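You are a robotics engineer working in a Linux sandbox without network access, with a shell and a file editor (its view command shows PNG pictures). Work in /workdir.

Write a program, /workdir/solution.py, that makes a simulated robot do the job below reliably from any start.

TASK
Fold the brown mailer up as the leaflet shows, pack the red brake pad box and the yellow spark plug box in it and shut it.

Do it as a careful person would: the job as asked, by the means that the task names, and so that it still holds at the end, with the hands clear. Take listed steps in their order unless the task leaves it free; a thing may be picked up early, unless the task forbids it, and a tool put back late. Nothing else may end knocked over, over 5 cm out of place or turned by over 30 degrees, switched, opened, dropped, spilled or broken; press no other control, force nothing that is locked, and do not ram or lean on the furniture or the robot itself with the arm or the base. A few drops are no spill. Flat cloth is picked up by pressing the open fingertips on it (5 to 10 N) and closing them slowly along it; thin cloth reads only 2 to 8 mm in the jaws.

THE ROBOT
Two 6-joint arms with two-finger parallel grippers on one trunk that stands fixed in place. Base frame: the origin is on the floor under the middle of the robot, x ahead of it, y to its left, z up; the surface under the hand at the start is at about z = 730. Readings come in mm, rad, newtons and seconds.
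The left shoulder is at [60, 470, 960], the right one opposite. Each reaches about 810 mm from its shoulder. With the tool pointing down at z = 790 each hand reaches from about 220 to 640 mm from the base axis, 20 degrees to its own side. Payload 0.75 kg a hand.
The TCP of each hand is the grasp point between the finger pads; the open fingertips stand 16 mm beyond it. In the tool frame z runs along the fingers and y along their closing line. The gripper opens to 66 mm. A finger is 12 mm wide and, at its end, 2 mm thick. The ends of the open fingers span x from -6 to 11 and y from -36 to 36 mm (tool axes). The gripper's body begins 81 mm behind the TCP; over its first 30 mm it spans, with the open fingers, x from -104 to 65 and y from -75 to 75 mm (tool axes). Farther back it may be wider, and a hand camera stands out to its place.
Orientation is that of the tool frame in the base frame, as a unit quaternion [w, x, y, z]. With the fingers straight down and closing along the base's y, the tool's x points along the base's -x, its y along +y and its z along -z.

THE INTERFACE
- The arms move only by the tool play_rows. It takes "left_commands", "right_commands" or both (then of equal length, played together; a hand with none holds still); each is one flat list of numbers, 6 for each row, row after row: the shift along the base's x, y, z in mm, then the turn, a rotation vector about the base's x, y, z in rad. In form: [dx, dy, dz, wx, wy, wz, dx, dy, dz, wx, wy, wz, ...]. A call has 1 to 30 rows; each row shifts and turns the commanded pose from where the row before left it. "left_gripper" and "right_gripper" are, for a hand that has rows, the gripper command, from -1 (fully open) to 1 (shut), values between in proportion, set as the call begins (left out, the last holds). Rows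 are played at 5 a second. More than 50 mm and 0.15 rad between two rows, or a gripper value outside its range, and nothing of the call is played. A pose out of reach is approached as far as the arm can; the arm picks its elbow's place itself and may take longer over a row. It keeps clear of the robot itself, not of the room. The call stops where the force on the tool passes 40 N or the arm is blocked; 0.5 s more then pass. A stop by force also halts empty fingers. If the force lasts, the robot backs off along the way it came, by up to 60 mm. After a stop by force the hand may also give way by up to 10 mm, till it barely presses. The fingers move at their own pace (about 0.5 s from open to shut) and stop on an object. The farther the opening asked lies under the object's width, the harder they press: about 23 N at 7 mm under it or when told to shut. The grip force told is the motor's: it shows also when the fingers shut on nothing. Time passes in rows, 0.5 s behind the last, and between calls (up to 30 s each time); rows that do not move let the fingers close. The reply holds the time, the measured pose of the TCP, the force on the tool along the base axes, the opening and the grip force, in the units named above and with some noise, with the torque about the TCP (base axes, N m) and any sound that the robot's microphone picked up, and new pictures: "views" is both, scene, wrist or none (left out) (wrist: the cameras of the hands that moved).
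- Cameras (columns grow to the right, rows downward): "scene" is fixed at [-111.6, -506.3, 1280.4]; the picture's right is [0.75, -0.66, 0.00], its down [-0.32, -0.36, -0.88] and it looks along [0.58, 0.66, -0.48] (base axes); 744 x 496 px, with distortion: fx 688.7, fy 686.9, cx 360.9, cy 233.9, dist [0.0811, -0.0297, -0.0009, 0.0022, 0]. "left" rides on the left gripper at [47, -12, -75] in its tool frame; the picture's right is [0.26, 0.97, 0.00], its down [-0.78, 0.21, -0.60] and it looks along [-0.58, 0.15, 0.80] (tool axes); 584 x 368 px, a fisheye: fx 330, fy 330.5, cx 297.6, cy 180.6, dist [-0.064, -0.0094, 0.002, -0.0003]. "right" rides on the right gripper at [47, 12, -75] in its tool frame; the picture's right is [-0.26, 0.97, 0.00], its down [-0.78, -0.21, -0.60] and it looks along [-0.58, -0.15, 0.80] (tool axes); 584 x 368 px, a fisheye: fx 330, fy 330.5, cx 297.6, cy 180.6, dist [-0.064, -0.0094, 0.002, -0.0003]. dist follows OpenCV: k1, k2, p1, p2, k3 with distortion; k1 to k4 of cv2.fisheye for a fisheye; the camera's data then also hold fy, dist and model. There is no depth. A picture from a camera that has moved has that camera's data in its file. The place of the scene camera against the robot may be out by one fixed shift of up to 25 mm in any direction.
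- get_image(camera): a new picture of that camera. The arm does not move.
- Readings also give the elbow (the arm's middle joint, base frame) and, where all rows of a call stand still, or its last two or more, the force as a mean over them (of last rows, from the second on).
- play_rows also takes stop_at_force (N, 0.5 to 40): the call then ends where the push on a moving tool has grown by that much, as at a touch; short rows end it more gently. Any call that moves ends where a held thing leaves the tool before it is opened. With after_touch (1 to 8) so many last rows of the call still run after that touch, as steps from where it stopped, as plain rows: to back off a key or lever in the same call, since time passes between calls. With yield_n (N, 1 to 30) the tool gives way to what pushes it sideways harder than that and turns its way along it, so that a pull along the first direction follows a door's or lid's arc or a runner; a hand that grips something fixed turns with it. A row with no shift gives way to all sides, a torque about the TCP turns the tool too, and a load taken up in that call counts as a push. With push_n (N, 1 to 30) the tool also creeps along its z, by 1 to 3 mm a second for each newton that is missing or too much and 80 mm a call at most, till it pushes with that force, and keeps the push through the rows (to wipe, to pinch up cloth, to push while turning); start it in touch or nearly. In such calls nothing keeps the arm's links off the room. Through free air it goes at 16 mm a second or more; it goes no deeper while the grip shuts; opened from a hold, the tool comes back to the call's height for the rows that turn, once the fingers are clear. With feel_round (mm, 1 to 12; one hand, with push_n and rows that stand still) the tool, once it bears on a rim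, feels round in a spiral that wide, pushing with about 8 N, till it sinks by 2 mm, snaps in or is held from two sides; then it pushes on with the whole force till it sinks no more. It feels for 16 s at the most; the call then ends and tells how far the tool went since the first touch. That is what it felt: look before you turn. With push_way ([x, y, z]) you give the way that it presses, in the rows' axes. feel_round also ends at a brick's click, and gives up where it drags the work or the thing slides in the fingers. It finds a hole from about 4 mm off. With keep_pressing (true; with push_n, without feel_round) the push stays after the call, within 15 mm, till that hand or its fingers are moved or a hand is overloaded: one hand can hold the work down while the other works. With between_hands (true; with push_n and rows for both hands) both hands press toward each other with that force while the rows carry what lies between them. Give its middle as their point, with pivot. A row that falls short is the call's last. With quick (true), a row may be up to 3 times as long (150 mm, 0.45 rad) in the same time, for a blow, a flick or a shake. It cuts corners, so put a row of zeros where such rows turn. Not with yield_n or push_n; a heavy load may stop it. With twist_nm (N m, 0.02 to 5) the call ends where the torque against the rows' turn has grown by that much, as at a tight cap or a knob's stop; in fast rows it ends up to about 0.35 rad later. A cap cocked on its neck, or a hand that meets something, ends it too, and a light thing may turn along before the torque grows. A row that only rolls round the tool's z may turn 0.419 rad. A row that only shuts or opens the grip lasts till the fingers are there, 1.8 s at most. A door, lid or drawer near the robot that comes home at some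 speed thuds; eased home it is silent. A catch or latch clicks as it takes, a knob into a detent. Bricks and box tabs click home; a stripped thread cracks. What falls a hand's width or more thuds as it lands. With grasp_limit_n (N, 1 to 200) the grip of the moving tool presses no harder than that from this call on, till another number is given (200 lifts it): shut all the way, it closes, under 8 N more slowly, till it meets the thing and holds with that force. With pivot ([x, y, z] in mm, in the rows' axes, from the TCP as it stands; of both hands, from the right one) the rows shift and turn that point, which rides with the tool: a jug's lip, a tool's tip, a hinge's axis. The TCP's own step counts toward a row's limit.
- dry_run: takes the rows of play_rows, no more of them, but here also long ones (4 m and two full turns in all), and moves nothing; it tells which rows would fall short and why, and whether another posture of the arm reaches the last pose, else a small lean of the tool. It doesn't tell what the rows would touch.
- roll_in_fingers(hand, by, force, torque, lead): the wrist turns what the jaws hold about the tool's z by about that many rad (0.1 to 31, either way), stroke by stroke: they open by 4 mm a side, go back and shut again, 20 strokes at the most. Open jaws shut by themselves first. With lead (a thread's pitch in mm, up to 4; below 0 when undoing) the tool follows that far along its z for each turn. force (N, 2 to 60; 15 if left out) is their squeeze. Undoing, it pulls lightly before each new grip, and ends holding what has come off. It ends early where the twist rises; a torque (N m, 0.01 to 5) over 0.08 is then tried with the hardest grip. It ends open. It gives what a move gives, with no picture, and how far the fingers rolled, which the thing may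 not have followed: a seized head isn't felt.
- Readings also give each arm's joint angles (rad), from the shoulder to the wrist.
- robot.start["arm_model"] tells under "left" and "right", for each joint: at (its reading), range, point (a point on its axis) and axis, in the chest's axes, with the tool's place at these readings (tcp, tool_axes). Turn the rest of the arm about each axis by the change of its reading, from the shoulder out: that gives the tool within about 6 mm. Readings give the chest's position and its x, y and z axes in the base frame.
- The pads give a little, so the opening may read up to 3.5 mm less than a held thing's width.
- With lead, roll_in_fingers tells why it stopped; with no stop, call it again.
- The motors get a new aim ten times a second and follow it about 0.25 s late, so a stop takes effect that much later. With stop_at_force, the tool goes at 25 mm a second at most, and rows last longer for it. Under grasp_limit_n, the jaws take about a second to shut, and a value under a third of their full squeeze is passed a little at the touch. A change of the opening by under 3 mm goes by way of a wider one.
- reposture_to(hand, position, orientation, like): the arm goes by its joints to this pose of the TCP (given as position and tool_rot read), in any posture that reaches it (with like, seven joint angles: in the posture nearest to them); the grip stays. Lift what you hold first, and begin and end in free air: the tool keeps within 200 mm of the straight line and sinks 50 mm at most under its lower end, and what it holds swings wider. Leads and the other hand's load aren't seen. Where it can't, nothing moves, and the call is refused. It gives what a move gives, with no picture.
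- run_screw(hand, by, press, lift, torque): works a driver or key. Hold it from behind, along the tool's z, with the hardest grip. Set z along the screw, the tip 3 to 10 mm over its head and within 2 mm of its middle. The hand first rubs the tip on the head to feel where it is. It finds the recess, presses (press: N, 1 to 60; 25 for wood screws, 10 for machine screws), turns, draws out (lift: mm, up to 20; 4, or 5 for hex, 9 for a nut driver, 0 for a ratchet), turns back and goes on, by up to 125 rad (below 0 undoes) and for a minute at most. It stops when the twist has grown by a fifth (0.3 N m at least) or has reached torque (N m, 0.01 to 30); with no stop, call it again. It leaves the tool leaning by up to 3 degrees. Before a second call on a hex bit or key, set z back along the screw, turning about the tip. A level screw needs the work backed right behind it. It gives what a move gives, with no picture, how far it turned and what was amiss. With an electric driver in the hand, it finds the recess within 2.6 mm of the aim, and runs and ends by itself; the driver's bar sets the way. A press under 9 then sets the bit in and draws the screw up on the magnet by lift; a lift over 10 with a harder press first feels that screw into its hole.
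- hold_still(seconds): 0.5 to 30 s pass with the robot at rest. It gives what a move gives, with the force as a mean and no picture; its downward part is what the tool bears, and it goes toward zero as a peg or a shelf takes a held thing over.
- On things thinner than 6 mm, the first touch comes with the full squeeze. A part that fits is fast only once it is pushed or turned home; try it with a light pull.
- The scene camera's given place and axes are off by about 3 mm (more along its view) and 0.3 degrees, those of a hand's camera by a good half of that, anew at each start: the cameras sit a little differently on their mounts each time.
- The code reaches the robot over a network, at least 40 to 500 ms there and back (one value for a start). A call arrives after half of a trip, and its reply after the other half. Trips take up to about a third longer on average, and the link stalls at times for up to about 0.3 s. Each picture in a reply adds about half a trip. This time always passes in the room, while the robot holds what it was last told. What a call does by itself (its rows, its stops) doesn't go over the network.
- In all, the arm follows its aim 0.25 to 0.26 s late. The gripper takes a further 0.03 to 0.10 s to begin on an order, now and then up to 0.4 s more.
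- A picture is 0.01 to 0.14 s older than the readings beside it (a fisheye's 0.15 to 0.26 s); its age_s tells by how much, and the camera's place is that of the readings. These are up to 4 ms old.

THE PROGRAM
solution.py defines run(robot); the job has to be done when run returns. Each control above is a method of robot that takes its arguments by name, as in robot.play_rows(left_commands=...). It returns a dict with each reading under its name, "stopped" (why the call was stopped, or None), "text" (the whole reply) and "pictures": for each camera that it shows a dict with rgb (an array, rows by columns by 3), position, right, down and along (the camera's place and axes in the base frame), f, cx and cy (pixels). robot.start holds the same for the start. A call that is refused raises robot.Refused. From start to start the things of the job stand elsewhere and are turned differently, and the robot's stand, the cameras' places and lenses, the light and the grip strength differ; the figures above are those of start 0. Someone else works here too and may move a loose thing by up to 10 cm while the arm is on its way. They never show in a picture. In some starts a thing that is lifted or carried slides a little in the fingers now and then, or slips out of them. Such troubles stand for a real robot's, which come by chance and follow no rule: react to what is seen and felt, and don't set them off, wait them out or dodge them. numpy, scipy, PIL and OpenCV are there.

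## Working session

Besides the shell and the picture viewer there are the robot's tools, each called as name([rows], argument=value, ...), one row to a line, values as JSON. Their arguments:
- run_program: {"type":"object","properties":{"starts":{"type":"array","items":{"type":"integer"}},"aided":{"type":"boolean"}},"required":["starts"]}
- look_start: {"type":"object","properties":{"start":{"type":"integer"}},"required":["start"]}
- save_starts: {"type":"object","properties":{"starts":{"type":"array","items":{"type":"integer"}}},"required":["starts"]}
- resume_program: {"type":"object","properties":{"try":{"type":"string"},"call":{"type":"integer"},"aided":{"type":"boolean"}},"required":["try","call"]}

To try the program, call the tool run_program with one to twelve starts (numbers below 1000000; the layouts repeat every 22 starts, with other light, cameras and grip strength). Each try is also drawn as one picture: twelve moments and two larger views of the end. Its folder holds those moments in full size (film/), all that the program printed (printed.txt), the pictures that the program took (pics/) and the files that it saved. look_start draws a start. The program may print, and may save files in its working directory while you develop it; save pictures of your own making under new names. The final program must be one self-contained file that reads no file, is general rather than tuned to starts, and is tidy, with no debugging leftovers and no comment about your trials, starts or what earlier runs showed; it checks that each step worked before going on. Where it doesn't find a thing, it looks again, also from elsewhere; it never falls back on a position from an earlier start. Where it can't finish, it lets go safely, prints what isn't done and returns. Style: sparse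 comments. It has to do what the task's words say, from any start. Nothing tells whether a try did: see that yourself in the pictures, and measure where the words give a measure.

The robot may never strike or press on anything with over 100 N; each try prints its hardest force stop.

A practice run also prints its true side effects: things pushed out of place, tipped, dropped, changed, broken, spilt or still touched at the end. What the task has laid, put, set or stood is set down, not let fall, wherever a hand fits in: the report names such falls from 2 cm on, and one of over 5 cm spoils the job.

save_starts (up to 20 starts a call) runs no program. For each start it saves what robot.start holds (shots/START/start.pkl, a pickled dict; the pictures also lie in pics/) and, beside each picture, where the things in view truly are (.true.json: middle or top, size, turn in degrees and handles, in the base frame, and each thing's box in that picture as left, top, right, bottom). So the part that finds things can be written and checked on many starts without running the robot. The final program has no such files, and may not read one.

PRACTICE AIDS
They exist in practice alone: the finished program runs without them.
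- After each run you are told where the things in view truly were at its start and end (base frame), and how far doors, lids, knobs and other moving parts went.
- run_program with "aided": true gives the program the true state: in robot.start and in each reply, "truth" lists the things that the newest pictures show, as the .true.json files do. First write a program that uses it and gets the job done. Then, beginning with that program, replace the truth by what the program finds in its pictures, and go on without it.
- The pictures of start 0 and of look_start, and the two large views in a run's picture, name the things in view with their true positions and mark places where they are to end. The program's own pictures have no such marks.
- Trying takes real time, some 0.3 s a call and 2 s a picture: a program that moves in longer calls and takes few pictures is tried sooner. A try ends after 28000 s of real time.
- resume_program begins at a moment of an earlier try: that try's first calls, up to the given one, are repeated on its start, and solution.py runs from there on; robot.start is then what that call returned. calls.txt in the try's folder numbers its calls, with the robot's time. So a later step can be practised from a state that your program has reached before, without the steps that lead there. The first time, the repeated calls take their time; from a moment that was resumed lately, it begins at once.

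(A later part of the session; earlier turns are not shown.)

View /workdir/tmp/c.png

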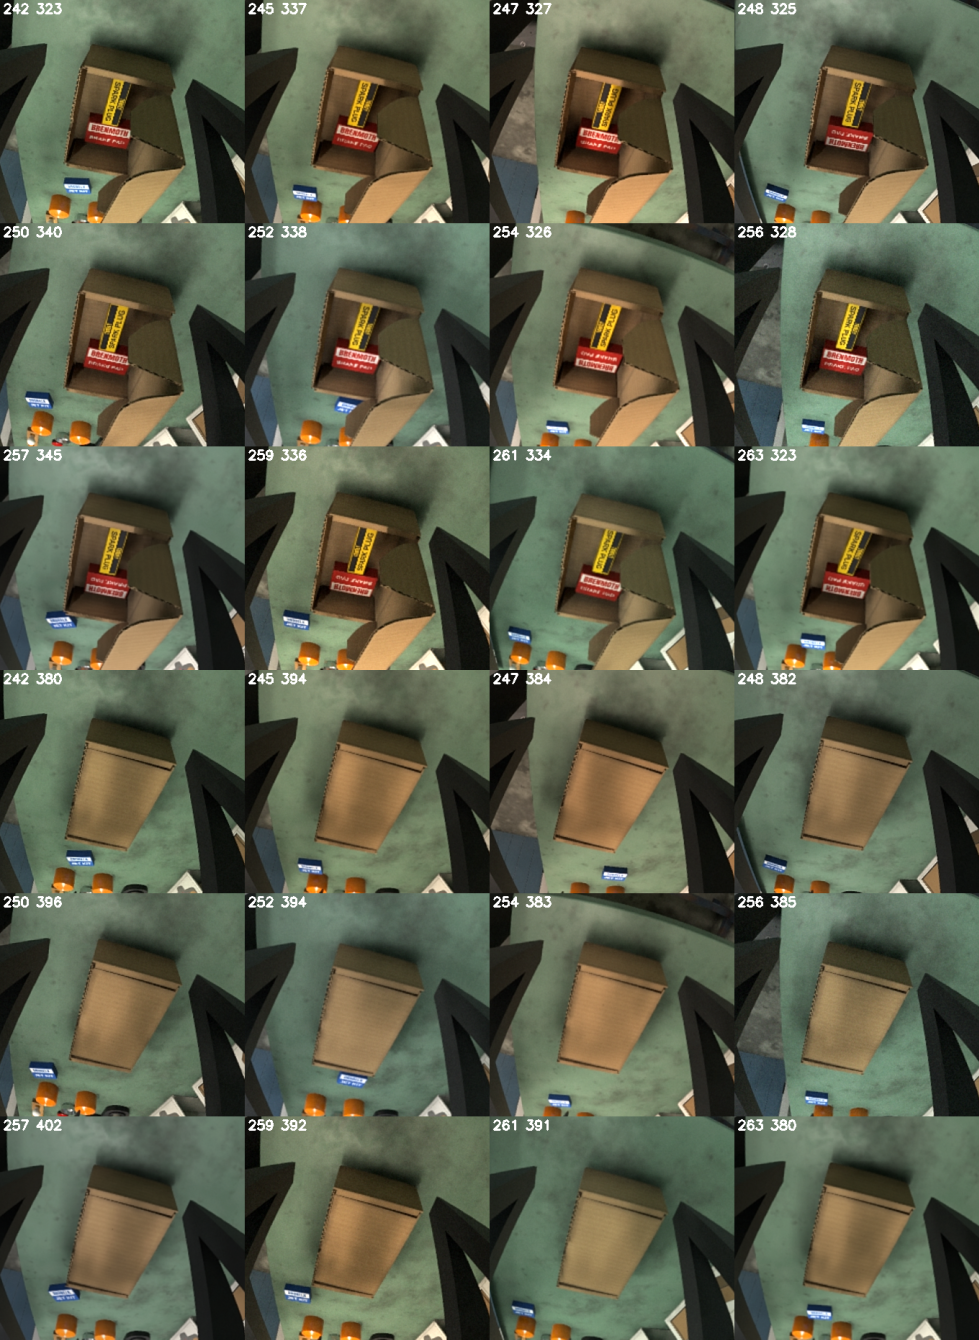

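run_program(starts=[228,239,243,244,246,249,251,253,255,258,260,262], aided=false)

```text
start 228: the program ran to its end; ended at 1175 s after 394 calls; force stops 0; side effects: none; picture: runs/069_start228/film.png
truly, at the start (base frame, mm): brown mailer middle [373.0, 20.0, 731.0], turned -67.0 degrees; red brake pad box middle [546.0, -182.0, 741.0], turned -101.0 degrees; brown mailer inside top [377.0, 21.0, 733.0], turned -67.0 degrees; yellow spark plug box middle [381.0, -216.0, 741.0], turned -84.0 degrees; round orange lens middle [405.0, -300.0, 754.0], turned -90.0 degrees; round orange lens middle [305.0, -300.0, 754.0], turned -90.0 degrees; brown mailer right inner wall middle [445.0, -152.0, 731.0], turned to -0.0 degrees (shut 90.0, open 0.0); brown mailer left outer wall middle [326.0, 133.0, 731.0], turned to -0.0 degrees (shut 90.0, open 0.0); brown mailer left front ear middle [257.0, 92.0, 731.0], turned to -0.0 degrees (shut 90.0, open 0.0); brown mailer left wall top middle [313.0, 162.0, 731.0], turned to -0.0 degrees (shut 90.0, open 0.0); brown mailer right wall top middle [433.0, -123.0, 731.0], turned to -0.0 degrees (shut 90.0, open 0.0); brown mailer left back ear middle [402.0, 154.0, 731.0], turned to 0.0 degrees (shut 90.0, open 0.0); chrome reflector bowl middle [370.0, -385.0, 741.0], turned -90.0 degrees; brown mailer front wall middle [299.0, -12.0, 731.0], turned to 0.0 degrees (shut 90.0, open 0.0); brown mailer back wall middle [447.0, 51.0, 731.0], turned to -0.0 degrees (shut 90.0, open 0.0); blue jet kit box middle [289.0, -208.0, 739.0], turned -69.0 degrees
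truly, at the end (base frame, mm): brown mailer right wall top middle [397.0, -70.0, 789.0], turned to 93.7 degrees (shut 90.0, open 0.0); brown mailer left wall top middle [409.0, 110.0, 789.0], turned to 92.9 degrees (shut 90.0, open 0.0); brown mailer right outer wall middle [397.0, -73.0, 761.0], turned to 89.5 degrees (shut 90.0, open 0.0); brown mailer right lid wing middle [400.0, -62.0, 766.0], turned to 88.9 degrees (shut 90.0, open 0.0); brown mailer right inner wall middle [397.0, -66.0, 761.0], turned to 85.5 degrees (shut 90.0, open 0.0); brown mailer left outer wall middle [410.0, 114.0, 761.0], turned to 89.5 degrees (shut 90.0, open 0.0); brown mailer left lid wing middle [411.0, 102.0, 766.0], turned to 90.6 degrees (shut 90.0, open 0.0); brown mailer left inner wall middle [409.0, 106.0, 761.0], turned to 86.4 degrees (shut 90.0, open 0.0); blue jet kit box middle [289.0, -208.0, 739.0], turned -69.0 degrees; brown mailer lid middle [405.0, 20.0, 787.0], turned to 92.5 degrees (shut 90.0, open 0.0); round orange lens middle [405.0, -300.0, 754.0], turned -90.0 degrees; round orange lens middle [305.0, -300.0, 754.0], turned -90.0 degrees; brown mailer front wall middle [352.0, 24.0, 760.0], turned to 90.4 degrees (shut 90.0, open 0.0); brown mailer tuck flap middle [355.0, 23.0, 759.0], turned to 86.9 degrees (shut 90.0, open 0.0); brown mailer back wall middle [454.0, 17.0, 761.0], turned to 90.1 degrees (shut 90.0, open 0.0); chrome reflector bowl middle [370.0, -385.0, 741.0], turned -90.0 degrees
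truly, parts that move: brown mailer right inner wall turns from 90 (shut) to 0 (open) degrees: -0 at the start, -0 to 110.2 on the way, 85.5 at the end; brown mailer left outer wall turns from 90 (shut) to 0 (open) degrees: -0 at the start, -0.1 to 90.5 on the way, 89.5 at the end; brown mailer left front ear turns from 90 (shut) to 0 (open) degrees: -0 at the start, -15.6 to 154.6 on the way, 89.4 at the end; brown mailer left wall top turns from 90 (shut) to 0 (open) degrees: -0 at the start, -0.1 to 98.5 on the way, 92.9 at the end; brown mailer right wall top turns from 90 (shut) to 0 (open) degrees: -0 at the start, -0 to 97.8 on the way, 93.7 at the end; brown mailer left back ear turns from 90 (shut) to 0 (open) degrees: 0 at the start, -14.9 to 152.1 on the way, 89.4 at the end; brown mailer front wall turns from 90 (shut) to 0 (open) degrees: 0 at the start, 0 to 140.9 on the way, 90.4 at the end; brown mailer back wall turns from 90 (shut) to 0 (open) degrees: -0 at the start, -0 to 141.2 on the way, 90.1 at the end
yellow box: the right hand has lost its hold
shutting the lid: the tuck has not gone in
shutting the lid: the tuck has not gone in

start 239: the program ran to its end; ended at 984 s after 343 calls; force stops 0; side effects: none; picture: runs/069_start239/film.png
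truly, at the start (base frame, mm): brown mailer middle [292.0, -18.0, 731.0], turned -108.0 degrees; red brake pad box middle [461.0, -256.0, 741.0], turned -98.0 degrees; brown mailer inside top [295.0, -19.0, 733.0], turned -108.0 degrees; yellow spark plug box middle [346.0, -253.0, 741.0], turned -89.0 degrees; round orange lens middle [355.0, -350.0, 754.0], turned -90.0 degrees; round orange lens middle [255.0, -350.0, 754.0], turned -90.0 degrees; chrome reflector bowl middle [320.0, -435.0, 741.0], turned -90.0 degrees; blue jet kit box middle [249.0, -268.0, 739.0], turned -83.0 degrees; black lamp housing middle [435.0, -485.0, 744.0], turned -90.0 degrees; large white bulb middle [230.0, -467.0, 757.0], turned -90.0 degrees; red reflector button middle [310.0, -507.0, 737.0], turned -90.0 degrees; brown mailer right lid wing middle [411.0, -166.0, 731.0], turned to 0.0 degrees (shut 90.0, open 0.0); brown mailer right back ear middle [332.0, -149.0, 731.0], turned to 0.0 degrees (shut 90.0, open 0.0); small orange bulb middle [230.0, -515.0, 754.0], turned -90.0 degrees; brown mailer right inner wall middle [233.0, -195.0, 731.0], turned to -0.0 degrees (shut 90.0, open 0.0); brown mailer right wall top middle [243.0, -165.0, 731.0], turned to -0.0 degrees (shut 90.0, open 0.0)
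truly, at the end (base frame, mm): brown mailer right wall top middle [372.0, -51.0, 789.0], turned to 94.1 degrees (shut 90.0, open 0.0); brown mailer left wall top middle [385.0, 129.0, 789.0], turned to 93.1 degrees (shut 90.0, open 0.0); brown mailer right outer wall middle [371.0, -54.0, 761.0], turned to 89.5 degrees (shut 90.0, open 0.0); brown mailer left outer wall middle [385.0, 132.0, 761.0], turned to 89.5 degrees (shut 90.0, open 0.0); brown mailer right lid wing middle [374.0, -42.0, 766.0], turned to 91.2 degrees (shut 90.0, open 0.0); brown mailer left lid wing middle [386.0, 120.0, 766.0], turned to 92.9 degrees (shut 90.0, open 0.0); brown mailer right inner wall middle [372.0, -47.0, 761.0], turned to 85.2 degrees (shut 90.0, open 0.0); brown mailer left inner wall middle [385.0, 125.0, 761.0], turned to 86.1 degrees (shut 90.0, open 0.0); brown mailer lid middle [379.0, 39.0, 787.0], turned to 92.0 degrees (shut 90.0, open 0.0); brown mailer front wall middle [327.0, 43.0, 760.0], turned to 89.8 degrees (shut 90.0, open 0.0); brown mailer tuck flap middle [330.0, 43.0, 759.0], turned to 87.5 degrees (shut 90.0, open 0.0); blue jet kit box middle [249.0, -268.0, 739.0], turned -83.0 degrees; brown mailer back wall middle [429.0, 35.0, 761.0], turned to 90.7 degrees (shut 90.0, open 0.0); round orange lens middle [355.0, -350.0, 754.0], turned -90.0 degrees; round orange lens middle [255.0, -350.0, 754.0], turned -90.0 degrees; chrome reflector bowl middle [320.0, -435.0, 741.0], turned -90.0 degrees
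truly, parts that move: brown mailer right lid wing turns from 90 (shut) to 0 (open) degrees: 0 at the start, -5.2 to 153 on the way, 91.2 at the end; brown mailer right back ear turns from 90 (shut) to 0 (open) degrees: 0 at the start, -1.2 to 150.4 on the way, 89.4 at the end; brown mailer right inner wall turns from 90 (shut) to 0 (open) degrees: -0 at the start, -0.1 to 109.8 on the way, 85.2 at the end; brown mailer right wall top turns from 90 (shut) to 0 (open) degrees: -0 at the start, -0.1 to 98.8 on the way, 94.1 at the end; brown mailer right outer wall turns from 90 (shut) to 0 (open) degrees: -0 at the start, -0 to 90.4 on the way, 89.5 at the end; brown mailer right front ear turns from 90 (shut) to 0 (open) degrees: -0 at the start, -13.3 to 149.2 on the way, 89.4 at the end; brown mailer back wall turns from 90 (shut) to 0 (open) degrees: -0 at the start, -0 to 141.3 on the way, 90.7 at the end; brown mailer front wall turns from 90 (shut) to 0 (open) degrees: 0 at the start, 0 to 140.8 on the way, 89.8 at the end

start 243: the program ran to its end; ended at 1009 s after 342 calls; force stops 0; side effects: none; picture: runs/069_start243/film.png
truly, at the start (base frame, mm): brown mailer middle [354.0, 38.0, 731.0], turned -57.0 degrees; red brake pad box middle [487.0, -222.0, 741.0], turned 158.0 degrees; brown mailer inside top [358.0, 41.0, 733.0], turned -57.0 degrees; yellow spark plug box middle [564.0, -140.0, 741.0], turned -109.0 degrees; brown mailer back wall middle [422.0, 82.0, 731.0], turned to -0.0 degrees (shut 90.0, open 0.0); brown mailer left outer wall middle [288.0, 141.0, 731.0], turned to -0.0 degrees (shut 90.0, open 0.0); brown mailer front wall middle [287.0, -5.0, 731.0], turned to 0.0 degrees (shut 90.0, open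 0.0); brown mailer left back ear middle [359.0, 176.0, 731.0], turned to 0.0 degrees (shut 90.0, open 0.0); brown mailer left front ear middle [227.0, 90.0, 731.0], turned to -0.0 degrees (shut 90.0, open 0.0); brown mailer left wall top middle [270.0, 168.0, 731.0], turned to -0.0 degrees (shut 90.0, open 0.0); brown mailer left inner wall middle [253.0, 195.0, 731.0], turned to -0.0 degrees (shut 90.0, open 0.0); brown mailer lid middle [488.0, 125.0, 731.0], turned to -0.0 degrees (shut 90.0, open 0.0); brown mailer right outer wall middle [421.0, -64.0, 731.0], turned to -0.0 degrees (shut 90.0, open 0.0); brown mailer right back ear middle [482.0, -13.0, 731.0], turned to 0.0 degrees (shut 90.0, open 0.0); brown mailer left lid wing middle [432.0, 212.0, 731.0], turned to 0.0 degrees (shut 90.0, open 0.0); blue jet kit box middle [323.0, -163.0, 739.0], turned -121.0 degrees
truly, at the end (base frame, mm): brown mailer right wall top middle [348.0, -62.0, 789.0], turned to 93.8 degrees (shut 90.0, open 0.0); brown mailer left wall top middle [365.0, 118.0, 789.0], turned to 93.3 degrees (shut 90.0, open 0.0); brown mailer right outer wall middle [348.0, -65.0, 761.0], turned to 89.5 degrees (shut 90.0, open 0.0); brown mailer right lid wing middle [350.0, -53.0, 766.0], turned to 91.8 degrees (shut 90.0, open 0.0); brown mailer left outer wall middle [365.0, 121.0, 761.0], turned to 89.5 degrees (shut 90.0, open 0.0); brown mailer right inner wall middle [349.0, -58.0, 761.0], turned to 85.5 degrees (shut 90.0, open 0.0); brown mailer left lid wing middle [365.0, 109.0, 766.0], turned to 91.8 degrees (shut 90.0, open 0.0); brown mailer left inner wall middle [364.0, 114.0, 761.0], turned to 86.0 degrees (shut 90.0, open 0.0); blue jet kit box middle [323.0, -163.0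, 739.0], turned -121.0 degrees; brown mailer lid middle [357.0, 28.0, 787.0], turned to 91.6 degrees (shut 90.0, open 0.0); round orange lens middle [305.0, -300.0, 754.0], turned -90.0 degrees; brown mailer front wall middle [305.0, 33.0, 760.0], turned to 89.4 degrees (shut 90.0, open 0.0); brown mailer tuck flap middle [308.0, 33.0, 759.0], turned to 87.9 degrees (shut 90.0, open 0.0); round orange lens middle [405.0, -300.0, 754.0], turned -90.0 degrees; brown mailer back wall middle [407.0, 23.0, 761.0], turned to 91.0 degrees (shut 90.0, open 0.0); chrome reflector bowl middle [370.0, -385.0, 741.0], turned -90.0 degrees
truly, parts that move: brown mailer back wall turns from 90 (shut) to 0 (open) degrees: -0 at the start, -0 to 140.6 on the way, 91 at the end; brown mailer left outer wall turns from 90 (shut) to 0 (open) degrees: -0 at the start, -0.1 to 90.4 on the way, 89.5 at the end; brown mailer front wall turns from 90 (shut) to 0 (open) degrees: 0 at the start, 0 to 140.7 on the way, 89.4 at the end; brown mailer left back ear turns from 90 (shut) to 0 (open) degrees: 0 at the start, -14.6 to 147.3 on the way, 89.5 at the end; brown mailer left front ear turns from 90 (shut) to 0 (open) degrees: -0 at the start, -15.5 to 155.4 on the way, 89.4 at the end; brown mailer left wall top turns from 90 (shut) to 0 (open) degrees: -0 at the start, -0 to 98.8 on the way, 93.3 at the end; brown mailer left inner wall turns from 90 (shut) to 0 (open) degrees: -0 at the start, -0 to 110.1 on the way, 86 at the end; brown mailer lid turns from 90 (shut) to 0 (open) degrees: -0 at the start, -8.1 to 91.7 on the way, 91.6 at the end

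start 244: the program ran to its end; ended at 1052 s after 339 calls; force stops 0; side effects: none; picture: runs/069_start244/film.png
truly, at the start (base frame, mm): brown mailer middle [372.0, 30.0, 731.0], turned -93.0 degrees; red brake pad box middle [545.0, -171.0, 741.0], turned -118.0 degrees; brown mailer inside top [376.0, 30.0, 733.0], turned -93.0 degrees; yellow spark plug box middle [484.0, -243.0, 741.0], turned -87.0 degrees; brown mailer front wall middle [292.0, 35.0, 731.0], turned to 0.0 degrees (shut 90.0, open 0.0); brown mailer left outer wall middle [380.0, 152.0, 731.0], turned to -0.0 degrees (shut 90.0, open 0.0); brown mailer left front ear middle [300.0, 147.0, 731.0], turned to -0.0 degrees (shut 90.0, open 0.0); brown mailer back wall middle [453.0, 25.0, 731.0], turned to -0.0 degrees (shut 90.0, open 0.0); round orange lens middle [355.0, -300.0, 754.0], turned -90.0 degrees; brown mailer left wall top middle [382.0, 185.0, 731.0], turned to -0.0 degrees (shut 90.0, open 0.0); blue jet kit box middle [396.0, -232.0, 739.0], turned -94.0 degrees; brown mailer left back ear middle [458.0, 138.0, 731.0], turned to 0.0 degrees (shut 90.0, open 0.0); brown mailer right inner wall middle [361.0, -156.0, 731.0], turned to -0.0 degrees (shut 90.0, open 0.0); brown mailer right front ear middle [286.0, -77.0, 731.0], turned to -0.0 degrees (shut 90.0, open 0.0); brown mailer right wall top middle [363.0, -124.0, 731.0], turned to -0.0 degrees (shut 90.0, open 0.0); brown mailer right outer wall middle [365.0, -92.0, 731.0], turned to -0.0 degrees (shut 90.0, open 0.0)
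truly, at the end (base frame, mm): brown mailer right wall top middle [358.0, -56.0, 789.0], turned to 94.0 degrees (shut 90.0, open 0.0); brown mailer left wall top middle [374.0, 123.0, 789.0], turned to 92.7 degrees (shut 90.0, open 0.0); brown mailer right outer wall middle [358.0, -60.0, 761.0], turned to 89.5 degrees (shut 90.0, open 0.0); brown mailer right lid wing middle [360.0, -48.0, 766.0], turned to 90.5 degrees (shut 90.0, open 0.0); brown mailer left outer wall middle [374.0, 127.0, 761.0], turned to 89.5 degrees (shut 90.0, open 0.0); brown mailer right inner wall middle [358.0, -53.0, 761.0], turned to 85.3 degrees (shut 90.0, open 0.0); brown mailer left lid wing middle [374.0, 114.0, 766.0], turned to 91.8 degrees (shut 90.0, open 0.0); brown mailer left inner wall middle [373.0, 120.0, 761.0], turned to 86.6 degrees (shut 90.0, open 0.0); brown mailer lid middle [367.0, 33.0, 787.0], turned to 92.0 degrees (shut 90.0, open 0.0); blue jet kit box middle [396.0, -232.0, 739.0], turned -94.0 degrees; round orange lens middle [355.0, -300.0, 754.0], turned -90.0 degrees; brown mailer front wall middle [314.0, 38.0, 760.0], turned to 89.8 degrees (shut 90.0, open 0.0); brown mailer tuck flap middle [317.0, 38.0, 759.0], turned to 87.5 degrees (shut 90.0, open 0.0); brown mailer back wall middle [417.0, 29.0, 761.0], turned to 90.7 degrees (shut 90.0, open 0.0); round orange lens middle [455.0, -300.0, 754.0], turned -90.0 degrees; large white bulb middle [330.0, -417.0, 757.0], turned -90.0 degrees
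truly, parts that move: brown mailer front wall turns from 90 (shut) to 0 (open) degrees: 0 at the start, 0 to 141.2 on the way, 89.8 at the end; brown mailer left outer wall turns from 90 (shut) to 0 (open) degrees: -0 at the start, -0.1 to 90.6 on the way, 89.5 at the end; brown mailer left front ear turns from 90 (shut) to 0 (open) degrees: -0 at the start, -14.5 to 156.4 on the way, 89.4 at the end; brown mailer back wall turns from 90 (shut) to 0 (open) degrees: -0 at the start, -0 to 141.4 on the way, 90.7 at the end; brown mailer left wall top turns from 90 (shut) to 0 (open) degrees: -0 at the start, -0.2 to 97.1 on the way, 92.7 at the end; brown mailer left back ear turns from 90 (shut) to 0 (open) degrees: 0 at the start, -15.3 to 154.8 on the way, 89.4 at the end; brown mailer right inner wall turns from 90 (shut) to 0 (open) degrees: -0 at the start, -0.1 to 109.1 on the way, 85.3 at the end; brown mailer right front ear turns from 90 (shut) to 0 (open) degrees: -0 at the start, -14.3 to 147 on the way, 89.4 at the end

start 246: the program ran to its end; ended at 940 s after 340 calls; force stops 0; side effects: none; picture: runs/069_start246/film.png
truly, at the start (base frame, mm): brown mailer middle [306.0, 24.0, 731.0], turned -98.0 degrees; red brake pad box middle [545.0, -137.0, 741.0], turned 14.0 degrees; brown mailer inside top [310.0, 24.0, 733.0], turned -98.0 degrees; yellow spark plug box middle [524.0, -251.0, 741.0], turned 76.0 degrees; brown mailer left back ear middle [400.0, 124.0, 731.0], turned to 0.0 degrees (shut 90.0, open 0.0); brown mailer left lid wing middle [479.0, 103.0, 731.0], turned to 0.0 degrees (shut 90.0, open 0.0); brown mailer back wall middle [386.0, 13.0, 731.0], turned to -0.0 degrees (shut 90.0, open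 0.0); brown mailer left outer wall middle [324.0, 146.0, 731.0], turned to -0.0 degrees (shut 90.0, open 0.0); brown mailer lid middle [464.0, 1.0, 731.0], turned to -0.0 degrees (shut 90.0, open 0.0); brown mailer left wall top middle [328.0, 178.0, 731.0], turned to -0.0 degrees (shut 90.0, open 0.0); brown mailer left inner wall middle [333.0, 209.0, 731.0], turned to -0.0 degrees (shut 90.0, open 0.0); brown mailer tuck flap middle [538.0, -9.0, 731.0], turned to -0.0 degrees (shut 90.0, open 0.0); brown mailer left front ear middle [244.0, 147.0, 731.0], turned to -0.0 degrees (shut 90.0, open 0.0); brown mailer front wall middle [226.0, 36.0, 731.0], turned to 0.0 degrees (shut 90.0, open 0.0); brown mailer right back ear middle [368.0, -98.0, 731.0], turned to 0.0 degrees (shut 90.0, open 0.0); brown mailer right lid wing middle [449.0, -101.0, 731.0], turned to 0.0 degrees (shut 90.0, open 0.0)
truly, at the end (base frame, mm): brown mailer left wall top middle [366.0, 125.0, 789.0], turned to 93.5 degrees (shut 90.0, open 0.0); brown mailer right wall top middle [350.0, -54.0, 789.0], turned to 93.2 degrees (shut 90.0, open 0.0); brown mailer left outer wall middle [366.0, 129.0, 761.0], turned to 89.5 degrees (shut 90.0, open 0.0); brown mailer right outer wall middle [349.0, -58.0, 761.0], turned to 89.5 degrees (shut 90.0, open 0.0); brown mailer left lid wing middle [366.0, 116.0, 766.0], turned to 92.2 degrees (shut 90.0, open 0.0); brown mailer right lid wing middle [351.0, -45.0, 766.0], turned to 92.4 degrees (shut 90.0, open 0.0); brown mailer left inner wall middle [365.0, 121.0, 761.0], turned to 85.8 degrees (shut 90.0, open 0.0); brown mailer right inner wall middle [350.0, -51.0, 761.0], turned to 86.1 degrees (shut 90.0, open 0.0); blue jet kit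 box middle [324.0, -230.0, 739.0], turned -90.0 degrees; brown mailer lid middle [358.0, 35.0, 787.0], turned to 91.4 degrees (shut 90.0, open 0.0); round orange lens middle [305.0, -300.0, 754.0], turned -90.0 degrees; brown mailer front wall middle [306.0, 40.0, 760.0], turned to 89.2 degrees (shut 90.0, open 0.0); brown mailer tuck flap middle [309.0, 40.0, 759.0], turned to 88.2 degrees (shut 90.0, open 0.0); round orange lens middle [405.0, -300.0, 754.0], turned -90.0 degrees; brown mailer back wall middle [408.0, 31.0, 761.0], turned to 91.3 degrees (shut 90.0, open 0.0); chrome reflector bowl middle [370.0, -385.0, 741.0], turned -90.0 degrees
truly, parts that move: brown mailer left back ear turns from 90 (shut) to 0 (open) degrees: 0 at the start, -15.1 to 146.2 on the way, 89.5 at the end; brown mailer left lid wing turns from 90 (shut) to 0 (open) degrees: 0 at the start, -0.1 to 155.6 on the way, 92.2 at the end; brown mailer back wall turns from 90 (shut) to 0 (open) degrees: -0 at the start, -0 to 140 on the way, 91.3 at the end; brown mailer left outer wall turns from 90 (shut) to 0 (open) degrees: -0 at the start, -0.3 to 90.4 on the way, 89.5 at the end; brown mailer lid turns from 90 (shut) to 0 (open) degrees: -0 at the start, -7.7 to 91.4 on the way, 91.4 at the end; brown mailer left wall top turns from 90 (shut) to 0 (open) degrees: -0 at the start, -0.8 to 96.9 on the way, 93.5 at the end; brown mailer left inner wall turns from 90 (shut) to 0 (open) degrees: -0 at the start, -0.6 to 109.6 on the way, 85.8 at the end; brown mailer tuck flap turns from 90 (shut) to 0 (open) degrees: -0 at the start, -0 to 125.8 on the way, 88.2 at the end

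start 249: the program ran to its end; ended at 1045 s after 344 calls; force stops 0; side effects: none; picture: runs/069_start249/film.png
truly, at the start (base frame, mm): brown mailer middle [352.0, 57.0, 731.0], turned -106.0 degrees; red brake pad box middle [576.0, -151.0, 741.0], turned -166.0 degrees; brown mailer inside top [356.0, 56.0, 733.0], turned -106.0 degrees; yellow spark plug box middle [377.0, -223.0, 741.0], turned -118.0 degrees; round orange lens middle [405.0, -300.0, 754.0], turned -90.0 degrees; round orange lens middle [305.0, -300.0, 754.0], turned -90.0 degrees; blue jet kit box middle [262.0, -205.0, 739.0], turned -110.0 degrees; brown mailer right inner wall middle [300.0, -122.0, 731.0], turned to -0.0 degrees (shut 90.0, open 0.0); brown mailer right wall top middle [308.0, -92.0, 731.0], turned to -0.0 degrees (shut 90.0, open 0.0); brown mailer right back ear middle [396.0, -73.0, 731.0], turned to 0.0 degrees (shut 90.0, open 0.0); brown mailer right outer wall middle [318.0, -61.0, 731.0], turned to -0.0 degrees (shut 90.0, open 0.0); brown mailer right lid wing middle [476.0, -87.0, 731.0], turned to 0.0 degrees (shut 90.0, open 0.0); chrome reflector bowl middle [370.0, -385.0, 741.0], turned -90.0 degrees; brown mailer left front ear middle [308.0, 187.0, 731.0], turned to -0.0 degrees (shut 90.0, open 0.0); brown mailer right front ear middle [245.0, -29.0, 731.0], turned to -0.0 degrees (shut 90.0, open 0.0); brown mailer left outer wall middle [387.0, 174.0, 731.0], turned to -0.0 degrees (shut 90.0, open 0.0)
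truly, at the end (base frame, mm): brown mailer right wall top middle [367.0, -56.0, 789.0], turned to 94.0 degrees (shut 90.0, open 0.0); brown mailer left wall top middle [398.0, 122.0, 789.0], turned to 93.4 degrees (shut 90.0, open 0.0); brown mailer right outer wall middle [367.0, -60.0, 761.0], turned to 89.5 degrees (shut 90.0, open 0.0); brown mailer left outer wall middle [398.0, 125.0, 761.0], turned to 89.5 degrees (shut 90.0, open 0.0); brown mailer left lid wing middle [398.0, 114.0, 766.0], turned to 88.9 degrees (shut 90.0, open 0.0); brown mailer right lid wing middle [370.0, -47.0, 766.0], turned to 92.4 degrees (shut 90.0, open 0.0); brown mailer left inner wall middle [397.0, 118.0, 761.0], turned to 85.9 degrees (shut 90.0, open 0.0); brown mailer right inner wall middle [368.0, -52.0, 761.0], turned to 85.3 degrees (shut 90.0, open 0.0); blue jet kit box middle [262.0, -205.0, 739.0], turned -110.0 degrees; brown mailer lid middle [383.0, 33.0, 787.0], turned to 91.7 degrees (shut 90.0, open 0.0); round orange lens middle [305.0, -300.0, 754.0], turned -90.0 degrees; brown mailer front wall middle [332.0, 41.0, 760.0], turned to 89.5 degrees (shut 90.0, open 0.0); brown mailer tuck flap middle [334.0, 41.0, 759.0], turned to 87.9 degrees (shut 90.0, open 0.0); round orange lens middle [405.0, -300.0, 754.0], turned -90.0 degrees; brown mailer back wall middle [433.0, 24.0, 761.0], turned to 91.0 degrees (shut 90.0, open 0.0); chrome reflector bowl middle [370.0, -385.0, 741.0], turned -90.0 degrees
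truly, parts that move: brown mailer right inner wall turns from 90 (shut) to 0 (open) degrees: -0 at the start, -0 to 109.7 on the way, 85.3 at the end; brown mailer right wall top turns from 90 (shut) to 0 (open) degrees: -0 at the start, -0 to 98.8 on the way, 94 at the end; brown mailer right back ear turns from 90 (shut) to 0 (open) degrees: 0 at the start, -2.8 to 145.5 on the way, 89.5 at the end; brown mailer right outer wall turns from 90 (shut) to 0 (open) degrees: -0 at the start, -0 to 90.4 on the way, 89.5 at the end; brown mailer right lid wing turns from 90 (shut) to 0 (open) degrees: 0 at the start, -5 to 155 on the way, 92.4 at the end; brown mailer left front ear turns from 90 (shut) to 0 (open) degrees: -0 at the start, -15.2 to 156.9 on the way, 89.4 at the end; brown mailer right front ear turns from 90 (shut) to 0 (open) degrees: -0 at the start, -14.6 to 152.1 on the way, 89.4 at the end; brown mailer left outer wall turns from 90 (shut) to 0 (open) degrees: -0 at the start, -0.2 to 90.4 on the way, 89.5 at the end
red box: the right hand has lost its hold

start 251: the program ran to its end; ended at 992 s after 331 calls; force stops 0; side effects: none; picture: runs/069_start251/film.png
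truly, at the start (base frame, mm): brown mailer middle [350.0, 63.0, 731.0], turned -94.0 degrees; red brake pad box middle [478.0, -182.0, 741.0], turned 84.0 degrees; brown mailer inside top [354.0, 63.0, 733.0], turned -94.0 degrees; yellow spark plug box middle [553.0, -260.0, 741.0], turned 178.0 degrees; round orange lens middle [405.0, -300.0, 754.0], turned -90.0 degrees; black lamp housing middle [485.0, -435.0, 744.0], turned -90.0 degrees; chrome reflector bowl middle [370.0, -385.0, 741.0], turned -90.0 degrees; round orange lens middle [305.0, -300.0, 754.0], turned -90.0 degrees; red reflector button middle [360.0, -457.0, 737.0], turned -90.0 degrees; tail lamp leaflet middle [704.0, -430.0, 863.0], turned -90.0 degrees; large white bulb middle [280.0, -417.0, 757.0], turned -90.0 degrees; wide red lens middle [395.0, -550.0, 757.0], turned -90.0 degrees; small orange bulb middle [280.0, -465.0, 754.0], turned -90.0 degrees; blue jet kit box middle [277.0, -230.0, 739.0], turned -86.0 degrees; brown mailer left outer wall middle [358.0, 185.0, 731.0], turned to -0.0 degrees (shut 90.0, open 0.0); bulb rack middle [280.0, -465.0, 737.0], turned -90.0 degrees
truly, at the end (base frame, mm): brown mailer left wall top middle [398.0, 120.0, 789.0], turned to 93.4 degrees (shut 90.0, open 0.0); brown mailer right wall top middle [376.0, -59.0, 789.0], turned to 93.9 degrees (shut 90.0, open 0.0); brown mailer left outer wall middle [398.0, 123.0, 761.0], turned to 89.5 degrees (shut 90.0, open 0.0); brown mailer left lid wing middle [398.0, 111.0, 766.0], turned to 91.9 degrees (shut 90.0, open 0.0); brown mailer right outer wall middle [376.0, -63.0, 761.0], turned to 89.5 degrees (shut 90.0, open 0.0); brown mailer left inner wall middle [397.0, 116.0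, 761.0], turned to 85.9 degrees (shut 90.0, open 0.0); brown mailer right lid wing middle [379.0, -52.0, 766.0], turned to 88.9 degrees (shut 90.0, open 0.0); brown mailer right inner wall middle [377.0, -56.0, 761.0], turned to 85.3 degrees (shut 90.0, open 0.0); blue jet kit box middle [277.0, -230.0, 739.0], turned -86.0 degrees; brown mailer lid middle [388.0, 30.0, 787.0], turned to 92.1 degrees (shut 90.0, open 0.0); round orange lens middle [305.0, -300.0, 754.0], turned -90.0 degrees; brown mailer front wall middle [336.0, 36.0, 760.0], turned to 89.9 degrees (shut 90.0, open 0.0); brown mailer tuck flap middle [339.0, 36.0, 759.0], turned to 87.4 degrees (shut 90.0, open 0.0); round orange lens middle [405.0, -300.0, 754.0], turned -90.0 degrees; brown mailer back wall middle [438.0, 24.0, 761.0], turned to 90.6 degrees (shut 90.0, open 0.0); chrome reflector bowl middle [370.0, -385.0, 741.0], turned -90.0 degrees
truly, parts that move: brown mailer left outer wall turns from 90 (shut) to 0 (open) degrees: -0 at the start, -0.1 to 90.4 on the way, 89.5 at the end; brown mailer right inner wall turns from 90 (shut) to 0 (open) degrees: -0 at the start, -0 to 110.4 on the way, 85.3 at the end; brown mailer right wall top turns from 90 (shut) to 0 (open) degrees: -0 at the start, -0 to 99 on the way, 93.9 at the end; brown mailer right outer wall turns from 90 (shut) to 0 (open) degrees: -0 at the start, -0 to 90.4 on the way, 89.5 at the end; brown mailer right front ear turns from 90 (shut) to 0 (open) degrees: -0 at the start, -14 to 150.5 on the way, 89.4 at the end; brown mailer front wall turns from 90 (shut) to 0 (open) degrees: 0 at the start, 0 to 141.1 on the way, 89.9 at the end; brown mailer left front ear turns from 90 (shut) to 0 (open) degrees: -0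 at the start, -15.3 to 150.4 on the way, 89.4 at the end; brown mailer back wall turns from 90 (shut) to 0 (open) degrees: -0 at the start, -0 to 141.5 on the way, 90.6 at the end

start 253: the program ran to its end; ended at 977 s after 332 calls; force stops 0; side effects: none; picture: runs/069_start253/film.png
truly, at the start (base frame, mm): brown mailer middle [355.0, 57.0, 731.0], turned -97.0 degrees; red brake pad box middle [532.0, -159.0, 741.0], turned -160.0 degrees; brown mailer inside top [359.0, 57.0, 733.0], turned -97.0 degrees; yellow spark plug box middle [492.0, -270.0, 741.0], turned -110.0 degrees; round orange lens middle [405.0, -300.0, 754.0], turned -90.0 degrees; round orange lens middle [305.0, -300.0, 754.0], turned -90.0 degrees; brown mailer front wall middle [275.0, 67.0, 731.0], turned to 0.0 degrees (shut 90.0, open 0.0); brown mailer back wall middle [435.0, 48.0, 731.0], turned to -0.0 degrees (shut 90.0, open 0.0); brown mailer left outer wall middle [369.0, 179.0, 731.0], turned to -0.0 degrees (shut 90.0, open 0.0); brown mailer left front ear middle [289.0, 178.0, 731.0], turned to -0.0 degrees (shut 90.0, open 0.0); chrome reflector bowl middle [370.0, -385.0, 741.0], turned -90.0 degrees; brown mailer left back ear middle [447.0, 160.0, 731.0], turned to 0.0 degrees (shut 90.0, open 0.0); brown mailer left wall top middle [373.0, 211.0, 731.0], turned to -0.0 degrees (shut 90.0, open 0.0); blue jet kit box middle [299.0, -221.0, 739.0], turned -92.0 degrees; brown mailer right outer wall middle [341.0, -64.0, 731.0], turned to -0.0 degrees (shut 90.0, open 0.0); large white bulb middle [280.0, -417.0, 757.0], turned -90.0 degrees
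truly, at the end (base frame, mm): brown mailer left wall top middle [378.0, 123.0, 789.0], turned to 92.9 degrees (shut 90.0, open 0.0); brown mailer right wall top middle [361.0, -57.0, 789.0], turned to 94.1 degrees (shut 90.0, open 0.0); brown mailer left outer wall middle [379.0, 126.0, 761.0], turned to 89.5 degrees (shut 90.0, open 0.0); brown mailer right outer wall middle [361.0, -60.0, 761.0], turned to 89.5 degrees (shut 90.0, open 0.0); brown mailer left lid wing middle [379.0, 113.0, 766.0], turned to 93.5 degrees (shut 90.0, open 0.0); brown mailer right lid wing middle [363.0, -48.0, 766.0], turned to 93.3 degrees (shut 90.0, open 0.0); brown mailer left inner wall middle [378.0, 119.0, 761.0], turned to 86.4 degrees (shut 90.0, open 0.0); brown mailer right inner wall middle [361.0, -53.0, 761.0], turned to 85.2 degrees (shut 90.0, open 0.0); blue jet kit box middle [299.0, -221.0, 739.0], turned -92.0 degrees; brown mailer lid middle [370.0, 33.0, 787.0], turned to 91.9 degrees (shut 90.0, open 0.0); round orange lens middle [305.0, -300.0, 754.0], turned -90.0 degrees; brown mailer front wall middle [318.0, 38.0, 760.0], turned to 89.7 degrees (shut 90.0, open 0.0); brown mailer tuck flap middle [321.0, 38.0, 759.0], turned to 87.6 degrees (shut 90.0, open 0.0); round orange lens middle [405.0, -300.0, 754.0], turned -90.0 degrees; brown mailer back wall middle [420.0, 28.0, 761.0], turned to 90.8 degrees (shut 90.0, open 0.0); chrome reflector bowl middle [370.0, -385.0, 741.0], turned -90.0 degrees
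truly, parts that move: brown mailer front wall turns from 90 (shut) to 0 (open) degrees: 0 at the start, 0 to 139.9 on the way, 89.7 at the end; brown mailer back wall turns from 90 (shut) to 0 (open) degrees: -0 at the start, -0 to 139.7 on the way, 90.8 at the end; brown mailer left outer wall turns from 90 (shut) to 0 (open) degrees: -0 at the start, -0 to 90.6 on the way, 89.5 at the end; brown mailer left front ear turns from 90 (shut) to 0 (open) degrees: -0 at the start, -14.9 to 156 on the way, 89.4 at the end; brown mailer left back ear turns from 90 (shut) to 0 (open) degrees: 0 at the start, -14.2 to 147.1 on the way, 89.4 at the end; brown mailer left wall top turns from 90 (shut) to 0 (open) degrees: -0 at the start, -0.6 to 95 on the way, 92.9 at the end; brown mailer right outer wall turns from 90 (shut) to 0 (open) degrees: -0 at the start, -0 to 90.4 on the way, 89.5 at the end; brown mailer right inner wall turns from 90 (shut) to 0 (open) degrees: -0 at the start, -0.1 to 108.7 on the way, 85.2 at the end

start 255: the program ran to its end; ended at 964 s after 342 calls; force stops 0; side effects: none; picture: runs/069_start255/film.png
truly, at the start (base frame, mm): brown mailer middle [335.0, 69.0, 731.0], turned -78.0 degrees; red brake pad box middle [509.0, -175.0, 741.0], turned -54.0 degrees; brown mailer inside top [339.0, 70.0, 733.0], turned -78.0 degrees; yellow spark plug box middle [380.0, -236.0, 741.0], turned -89.0 degrees; brown mailer left outer wall middle [310.0, 189.0, 731.0], turned to -0.0 degrees (shut 90.0, open 0.0); blue jet kit box middle [260.0, -138.0, 739.0], turned -97.0 degrees; brown mailer left back ear middle [390.0, 195.0, 731.0], turned to 0.0 degrees (shut 90.0, open 0.0); brown mailer left wall top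 middle [304.0, 221.0, 731.0], turned to -0.0 degrees (shut 90.0, open 0.0); brown mailer right inner wall middle [373.0, -113.0, 731.0], turned to -0.0 degrees (shut 90.0, open 0.0); brown mailer left front ear middle [235.0, 164.0, 731.0], turned to -0.0 degrees (shut 90.0, open 0.0); brown mailer back wall middle [414.0, 86.0, 731.0], turned to -0.0 degrees (shut 90.0, open 0.0); brown mailer right wall top middle [366.0, -82.0, 731.0], turned to -0.0 degrees (shut 90.0, open 0.0); brown mailer front wall middle [256.0, 53.0, 731.0], turned to 0.0 degrees (shut 90.0, open 0.0); round orange lens middle [305.0, -300.0, 754.0], turned -90.0 degrees; brown mailer left inner wall middle [298.0, 252.0, 731.0], turned to -0.0 degrees (shut 90.0, open 0.0); brown mailer right front ear middle [280.0, -57.0, 731.0], turned to -0.0 degrees (shut 90.0, open 0.0)
truly, at the end (base frame, mm): brown mailer right wall top middle [378.0, -62.0, 789.0], turned to 93.0 degrees (shut 90.0, open 0.0); brown mailer left wall top middle [386.0, 118.0, 789.0], turned to 92.8 degrees (shut 90.0, open 0.0); brown mailer left outer wall middle [386.0, 122.0, 761.0], turned to 89.5 degrees (shut 90.0, open 0.0); brown mailer right outer wall middle [378.0, -65.0, 761.0], turned to 89.5 degrees (shut 90.0, open 0.0); brown mailer left lid wing middle [387.0, 109.0, 766.0], turned to 92.6 degrees (shut 90.0, open 0.0); brown mailer right lid wing middle [380.0, -53.0, 766.0], turned to 91.7 degrees (shut 90.0, open 0.0); brown mailer left inner wall middle [386.0, 115.0, 761.0], turned to 86.4 degrees (shut 90.0, open 0.0); brown mailer right inner wall middle [378.0, -58.0, 761.0], turned to 86.2 degrees (shut 90.0, open 0.0); blue jet kit box middle [260.0, -138.0, 739.0], turned -97.0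 degrees; brown mailer lid middle [383.0, 28.0, 787.0], turned to 91.5 degrees (shut 90.0, open 0.0); round orange lens middle [305.0, -300.0, 754.0], turned -90.0 degrees; round orange lens middle [405.0, -300.0, 754.0], turned -90.0 degrees; brown mailer front wall middle [330.0, 31.0, 760.0], turned to 89.3 degrees (shut 90.0, open 0.0); brown mailer tuck flap middle [333.0, 30.0, 759.0], turned to 88.0 degrees (shut 90.0, open 0.0); brown mailer back wall middle [433.0, 26.0, 761.0], turned to 91.1 degrees (shut 90.0, open 0.0); chrome reflector bowl middle [370.0, -385.0, 741.0], turned -90.0 degrees
truly, parts that move: brown mailer left outer wall turns from 90 (shut) to 0 (open) degrees: -0 at the start, -0.1 to 90.5 on the way, 89.5 at the end; brown mailer left back ear turns from 90 (shut) to 0 (open) degrees: 0 at the start, -15.3 to 152.3 on the way, 89.5 at the end; brown mailer left wall top turns from 90 (shut) to 0 (open) degrees: -0 at the start, -0.1 to 97.3 on the way, 92.8 at the end; brown mailer right inner wall turns from 90 (shut) to 0 (open) degrees: -0 at the start, -0.1 to 110.6 on the way, 86.2 at the end; brown mailer left front ear turns from 90 (shut) to 0 (open) degrees: -0 at the start, -15.5 to 152.8 on the way, 89.4 at the end; brown mailer back wall turns from 90 (shut) to 0 (open) degrees: -0 at the start, -0 to 141.3 on the way, 91.1 at the end; brown mailer right wall top turns from 90 (shut) to 0 (open) degrees: -0 at the start, -0 to 98.8 on the way, 93 at the end; brown mailer front wall turns from 90 (shut) to 0 (open) degrees: 0 at the start, 0 to 141.4 on the way, 89.3 at the end
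yellow box: the yellow box is not in the jaws

start 258: the program ran to its end; ended at 1091 s after 345 calls; force stops 0; side effects: none; picture: runs/069_start258/film.png
truly, at the start (base frame, mm): brown mailer middle [353.0, 85.0, 731.0], turned -78.0 degrees; red brake pad box middle [458.0, -177.0, 741.0], turned -62.0 degrees; brown mailer inside top [357.0, 86.0, 733.0], turned -78.0 degrees; yellow spark plug box middle [553.0, -247.0, 741.0], turned 168.0 degrees; brown mailer left outer wall middle [327.0, 205.0, 731.0], turned to -0.0 degrees (shut 90.0, open 0.0); brown mailer front wall middle [274.0, 68.0, 731.0], turned to 0.0 degrees (shut 90.0, open 0.0); brown mailer left front ear middle [252.0, 178.0, 731.0], turned to -0.0 degrees (shut 90.0, open 0.0); brown mailer back wall middle [432.0, 102.0, 731.0], turned to -0.0 degrees (shut 90.0, open 0.0); brown mailer left wall top middle [320.0, 237.0, 731.0], turned to -0.0 degrees (shut 90.0, open 0.0); brown mailer left back ear middle [407.0, 212.0, 731.0], turned to 0.0 degrees (shut 90.0, open 0.0); brown mailer left inner wall middle [314.0, 267.0, 731.0], turned to -0.0 degrees (shut 90.0, open 0.0); brown mailer right outer wall middle [378.0, -35.0, 731.0], turned to -0.0 degrees (shut 90.0, open 0.0); brown mailer right front ear middle [299.0, -41.0, 731.0], turned to -0.0 degrees (shut 90.0, open 0.0); brown mailer lid middle [509.0, 118.0, 731.0], turned to -0.0 degrees (shut 90.0, open 0.0); brown mailer left lid wing middle [487.0, 219.0, 731.0], turned to 0.0 degrees (shut 90.0, open 0.0); brown mailer right back ear middle [454.0, -8.0, 731.0], turned to 0.0 degrees (shut 90.0, open 0.0)
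truly, at the end (base frame, mm): brown mailer left wall top middle [390.0, 110.0, 789.0], turned to 93.3 degrees (shut 90.0, open 0.0); brown mailer right wall top middle [362.0, -68.0, 789.0], turned to 93.9 degrees (shut 90.0, open 0.0); brown mailer left outer wall middle [391.0, 113.0, 761.0], turned to 89.5 degrees (shut 90.0, open 0.0); brown mailer left lid wing middle [390.0, 100.0, 766.0], turned to 93.9 degrees (shut 90.0, open 0.0); brown mailer left inner wall middle [390.0, 106.0, 761.0], turned to 86.0 degrees (shut 90.0, open 0.0); brown mailer right outer wall middle [361.0, -72.0, 761.0], turned to 89.5 degrees (shut 90.0, open 0.0); brown mailer right lid wing middle [364.0, -61.0, 766.0], turned to 88.9 degrees (shut 90.0, open 0.0); brown mailer right inner wall middle [362.0, -65.0, 761.0], turned to 85.4 degrees (shut 90.0, open 0.0); blue jet kit box middle [325.0, -185.0, 739.0], turned -88.0 degrees; brown mailer lid middle [377.0, 21.0, 787.0], turned to 91.8 degrees (shut 90.0, open 0.0); round orange lens middle [305.0, -300.0, 754.0], turned -90.0 degrees; brown mailer front wall middle [325.0, 29.0, 760.0], turned to 89.7 degrees (shut 90.0, open 0.0); brown mailer tuck flap middle [328.0, 28.0, 759.0], turned to 87.7 degrees (shut 90.0, open 0.0); round orange lens middle [405.0, -300.0, 754.0], turned -90.0 degrees; brown mailer back wall middle [426.0, 13.0, 761.0], turned to 90.8 degrees (shut 90.0, open 0.0); chrome reflector bowl middle [370.0, -385.0, 741.0], turned -90.0 degrees
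truly, parts that move: brown mailer left outer wall turns from 90 (shut) to 0 (open) degrees: -0 at the start, -0.1 to 90.6 on the way, 89.5 at the end; brown mailer front wall turns from 90 (shut) to 0 (open) degrees: 0 at the start, 0 to 140.4 on the way, 89.7 at the end; brown mailer left front ear turns from 90 (shut) to 0 (open) degrees: -0 at the start, -14 to 153.9 on the way, 89.4 at the end; brown mailer back wall turns from 90 (shut) to 0 (open) degrees: -0 at the start, -0 to 140.2 on the way, 90.8 at the end; brown mailer left wall top turns from 90 (shut) to 0 (open) degrees: -0 at the start, -0 to 95.2 on the way, 93.3 at the end; brown mailer left back ear turns from 90 (shut) to 0 (open) degrees: 0 at the start, -14.1 to 151 on the way, 89.4 at the end; brown mailer left inner wall turns from 90 (shut) to 0 (open) degrees: -0 at the start, -0 to 109.2 on the way, 86 at the end; brown mailer right outer wall turns from 90 (shut) to 0 (open) degrees: -0 at the start, -0 to 90.5 on the way, 89.5 at the end
yellow box: the right hand has lost its hold

start 260: the program ran to its end; ended at 1044 s after 331 calls; force stops 0; side effects: none; picture: runs/069_start260/film.png
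truly, at the start (base frame, mm): brown mailer middle [366.0, 47.0, 731.0], turned -75.0 degrees; red brake pad box middle [520.0, -260.0, 741.0], turned -93.0 degrees; brown mailer inside top [370.0, 48.0, 733.0], turned -75.0 degrees; yellow spark plug box middle [547.0, -140.0, 741.0], turned 61.0 degrees; brown mailer left outer wall middle [335.0, 166.0, 731.0], turned to -0.0 degrees (shut 90.0, open 0.0); brown mailer left wall top middle [326.0, 197.0, 731.0], turned to -0.0 degrees (shut 90.0, open 0.0); brown mailer left front ear middle [261.0, 136.0, 731.0], turned to -0.0 degrees (shut 90.0, open 0.0); round orange lens middle [405.0, -300.0, 754.0], turned -90.0 degrees; round orange lens middle [305.0, -300.0, 754.0], turned -90.0 degrees; brown mailer left inner wall middle [318.0, 228.0, 731.0], turned to -0.0 degrees (shut 90.0, open 0.0); brown mailer left back ear middle [414.0, 176.0, 731.0], turned to 0.0 degrees (shut 90.0, open 0.0); brown mailer front wall middle [288.0, 27.0, 731.0], turned to 0.0 degrees (shut 90.0, open 0.0); brown mailer back wall middle [444.0, 68.0, 731.0], turned to -0.0 degrees (shut 90.0, open 0.0); blue jet kit box middle [284.0, -192.0, 739.0], turned -91.0 degrees; brown mailer right inner wall middle [414.0, -133.0, 731.0], turned to -0.0 degrees (shut 90.0, open 0.0); brown mailer left lid wing middle [494.0, 188.0, 731.0], turned to 0.0 degrees (shut 90.0, open 0.0)
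truly, at the end (base frame, mm): brown mailer right wall top middle [379.0, -51.0, 789.0], turned to 93.0 degrees (shut 90.0, open 0.0); brown mailer left wall top middle [375.0, 129.0, 789.0], turned to 92.6 degrees (shut 90.0, open 0.0); brown mailer right outer wall middle [379.0, -55.0, 761.0], turned to 89.5 degrees (shut 90.0, open 0.0); brown mailer right lid wing middle [380.0, -43.0, 766.0], turned to 90.5 degrees (shut 90.0, open 0.0); brown mailer right inner wall middle [379.0, -48.0, 761.0], turned to 86.3 degrees (shut 90.0, open 0.0); brown mailer left outer wall middle [375.0, 132.0, 761.0], turned to 89.5 degrees (shut 90.0, open 0.0); brown mailer left lid wing middle [376.0, 120.0, 766.0], turned to 91.1 degrees (shut 90.0, open 0.0); brown mailer left inner wall middle [375.0, 125.0, 761.0], turned to 86.7 degrees (shut 90.0, open 0.0); blue jet kit box middle [284.0, -192.0, 739.0], turned -91.0 degrees; brown mailer lid middle [378.0, 39.0, 787.0], turned to 91.9 degrees (shut 90.0, open 0.0); brown mailer front wall middle [325.0, 37.0, 760.0], turned to 89.7 degrees (shut 90.0, open 0.0); brown mailer tuck flap middle [328.0, 38.0, 759.0], turned to 87.7 degrees (shut 90.0, open 0.0); round orange lens middle [305.0, -300.0, 754.0], turned -90.0 degrees; round orange lens middle [405.0, -300.0, 754.0], turned -90.0 degrees; brown mailer back wall middle [428.0, 40.0, 761.0], turned to 90.8 degrees (shut 90.0, open 0.0); chrome reflector bowl middle [370.0, -385.0, 741.0], turned -90.0 degrees
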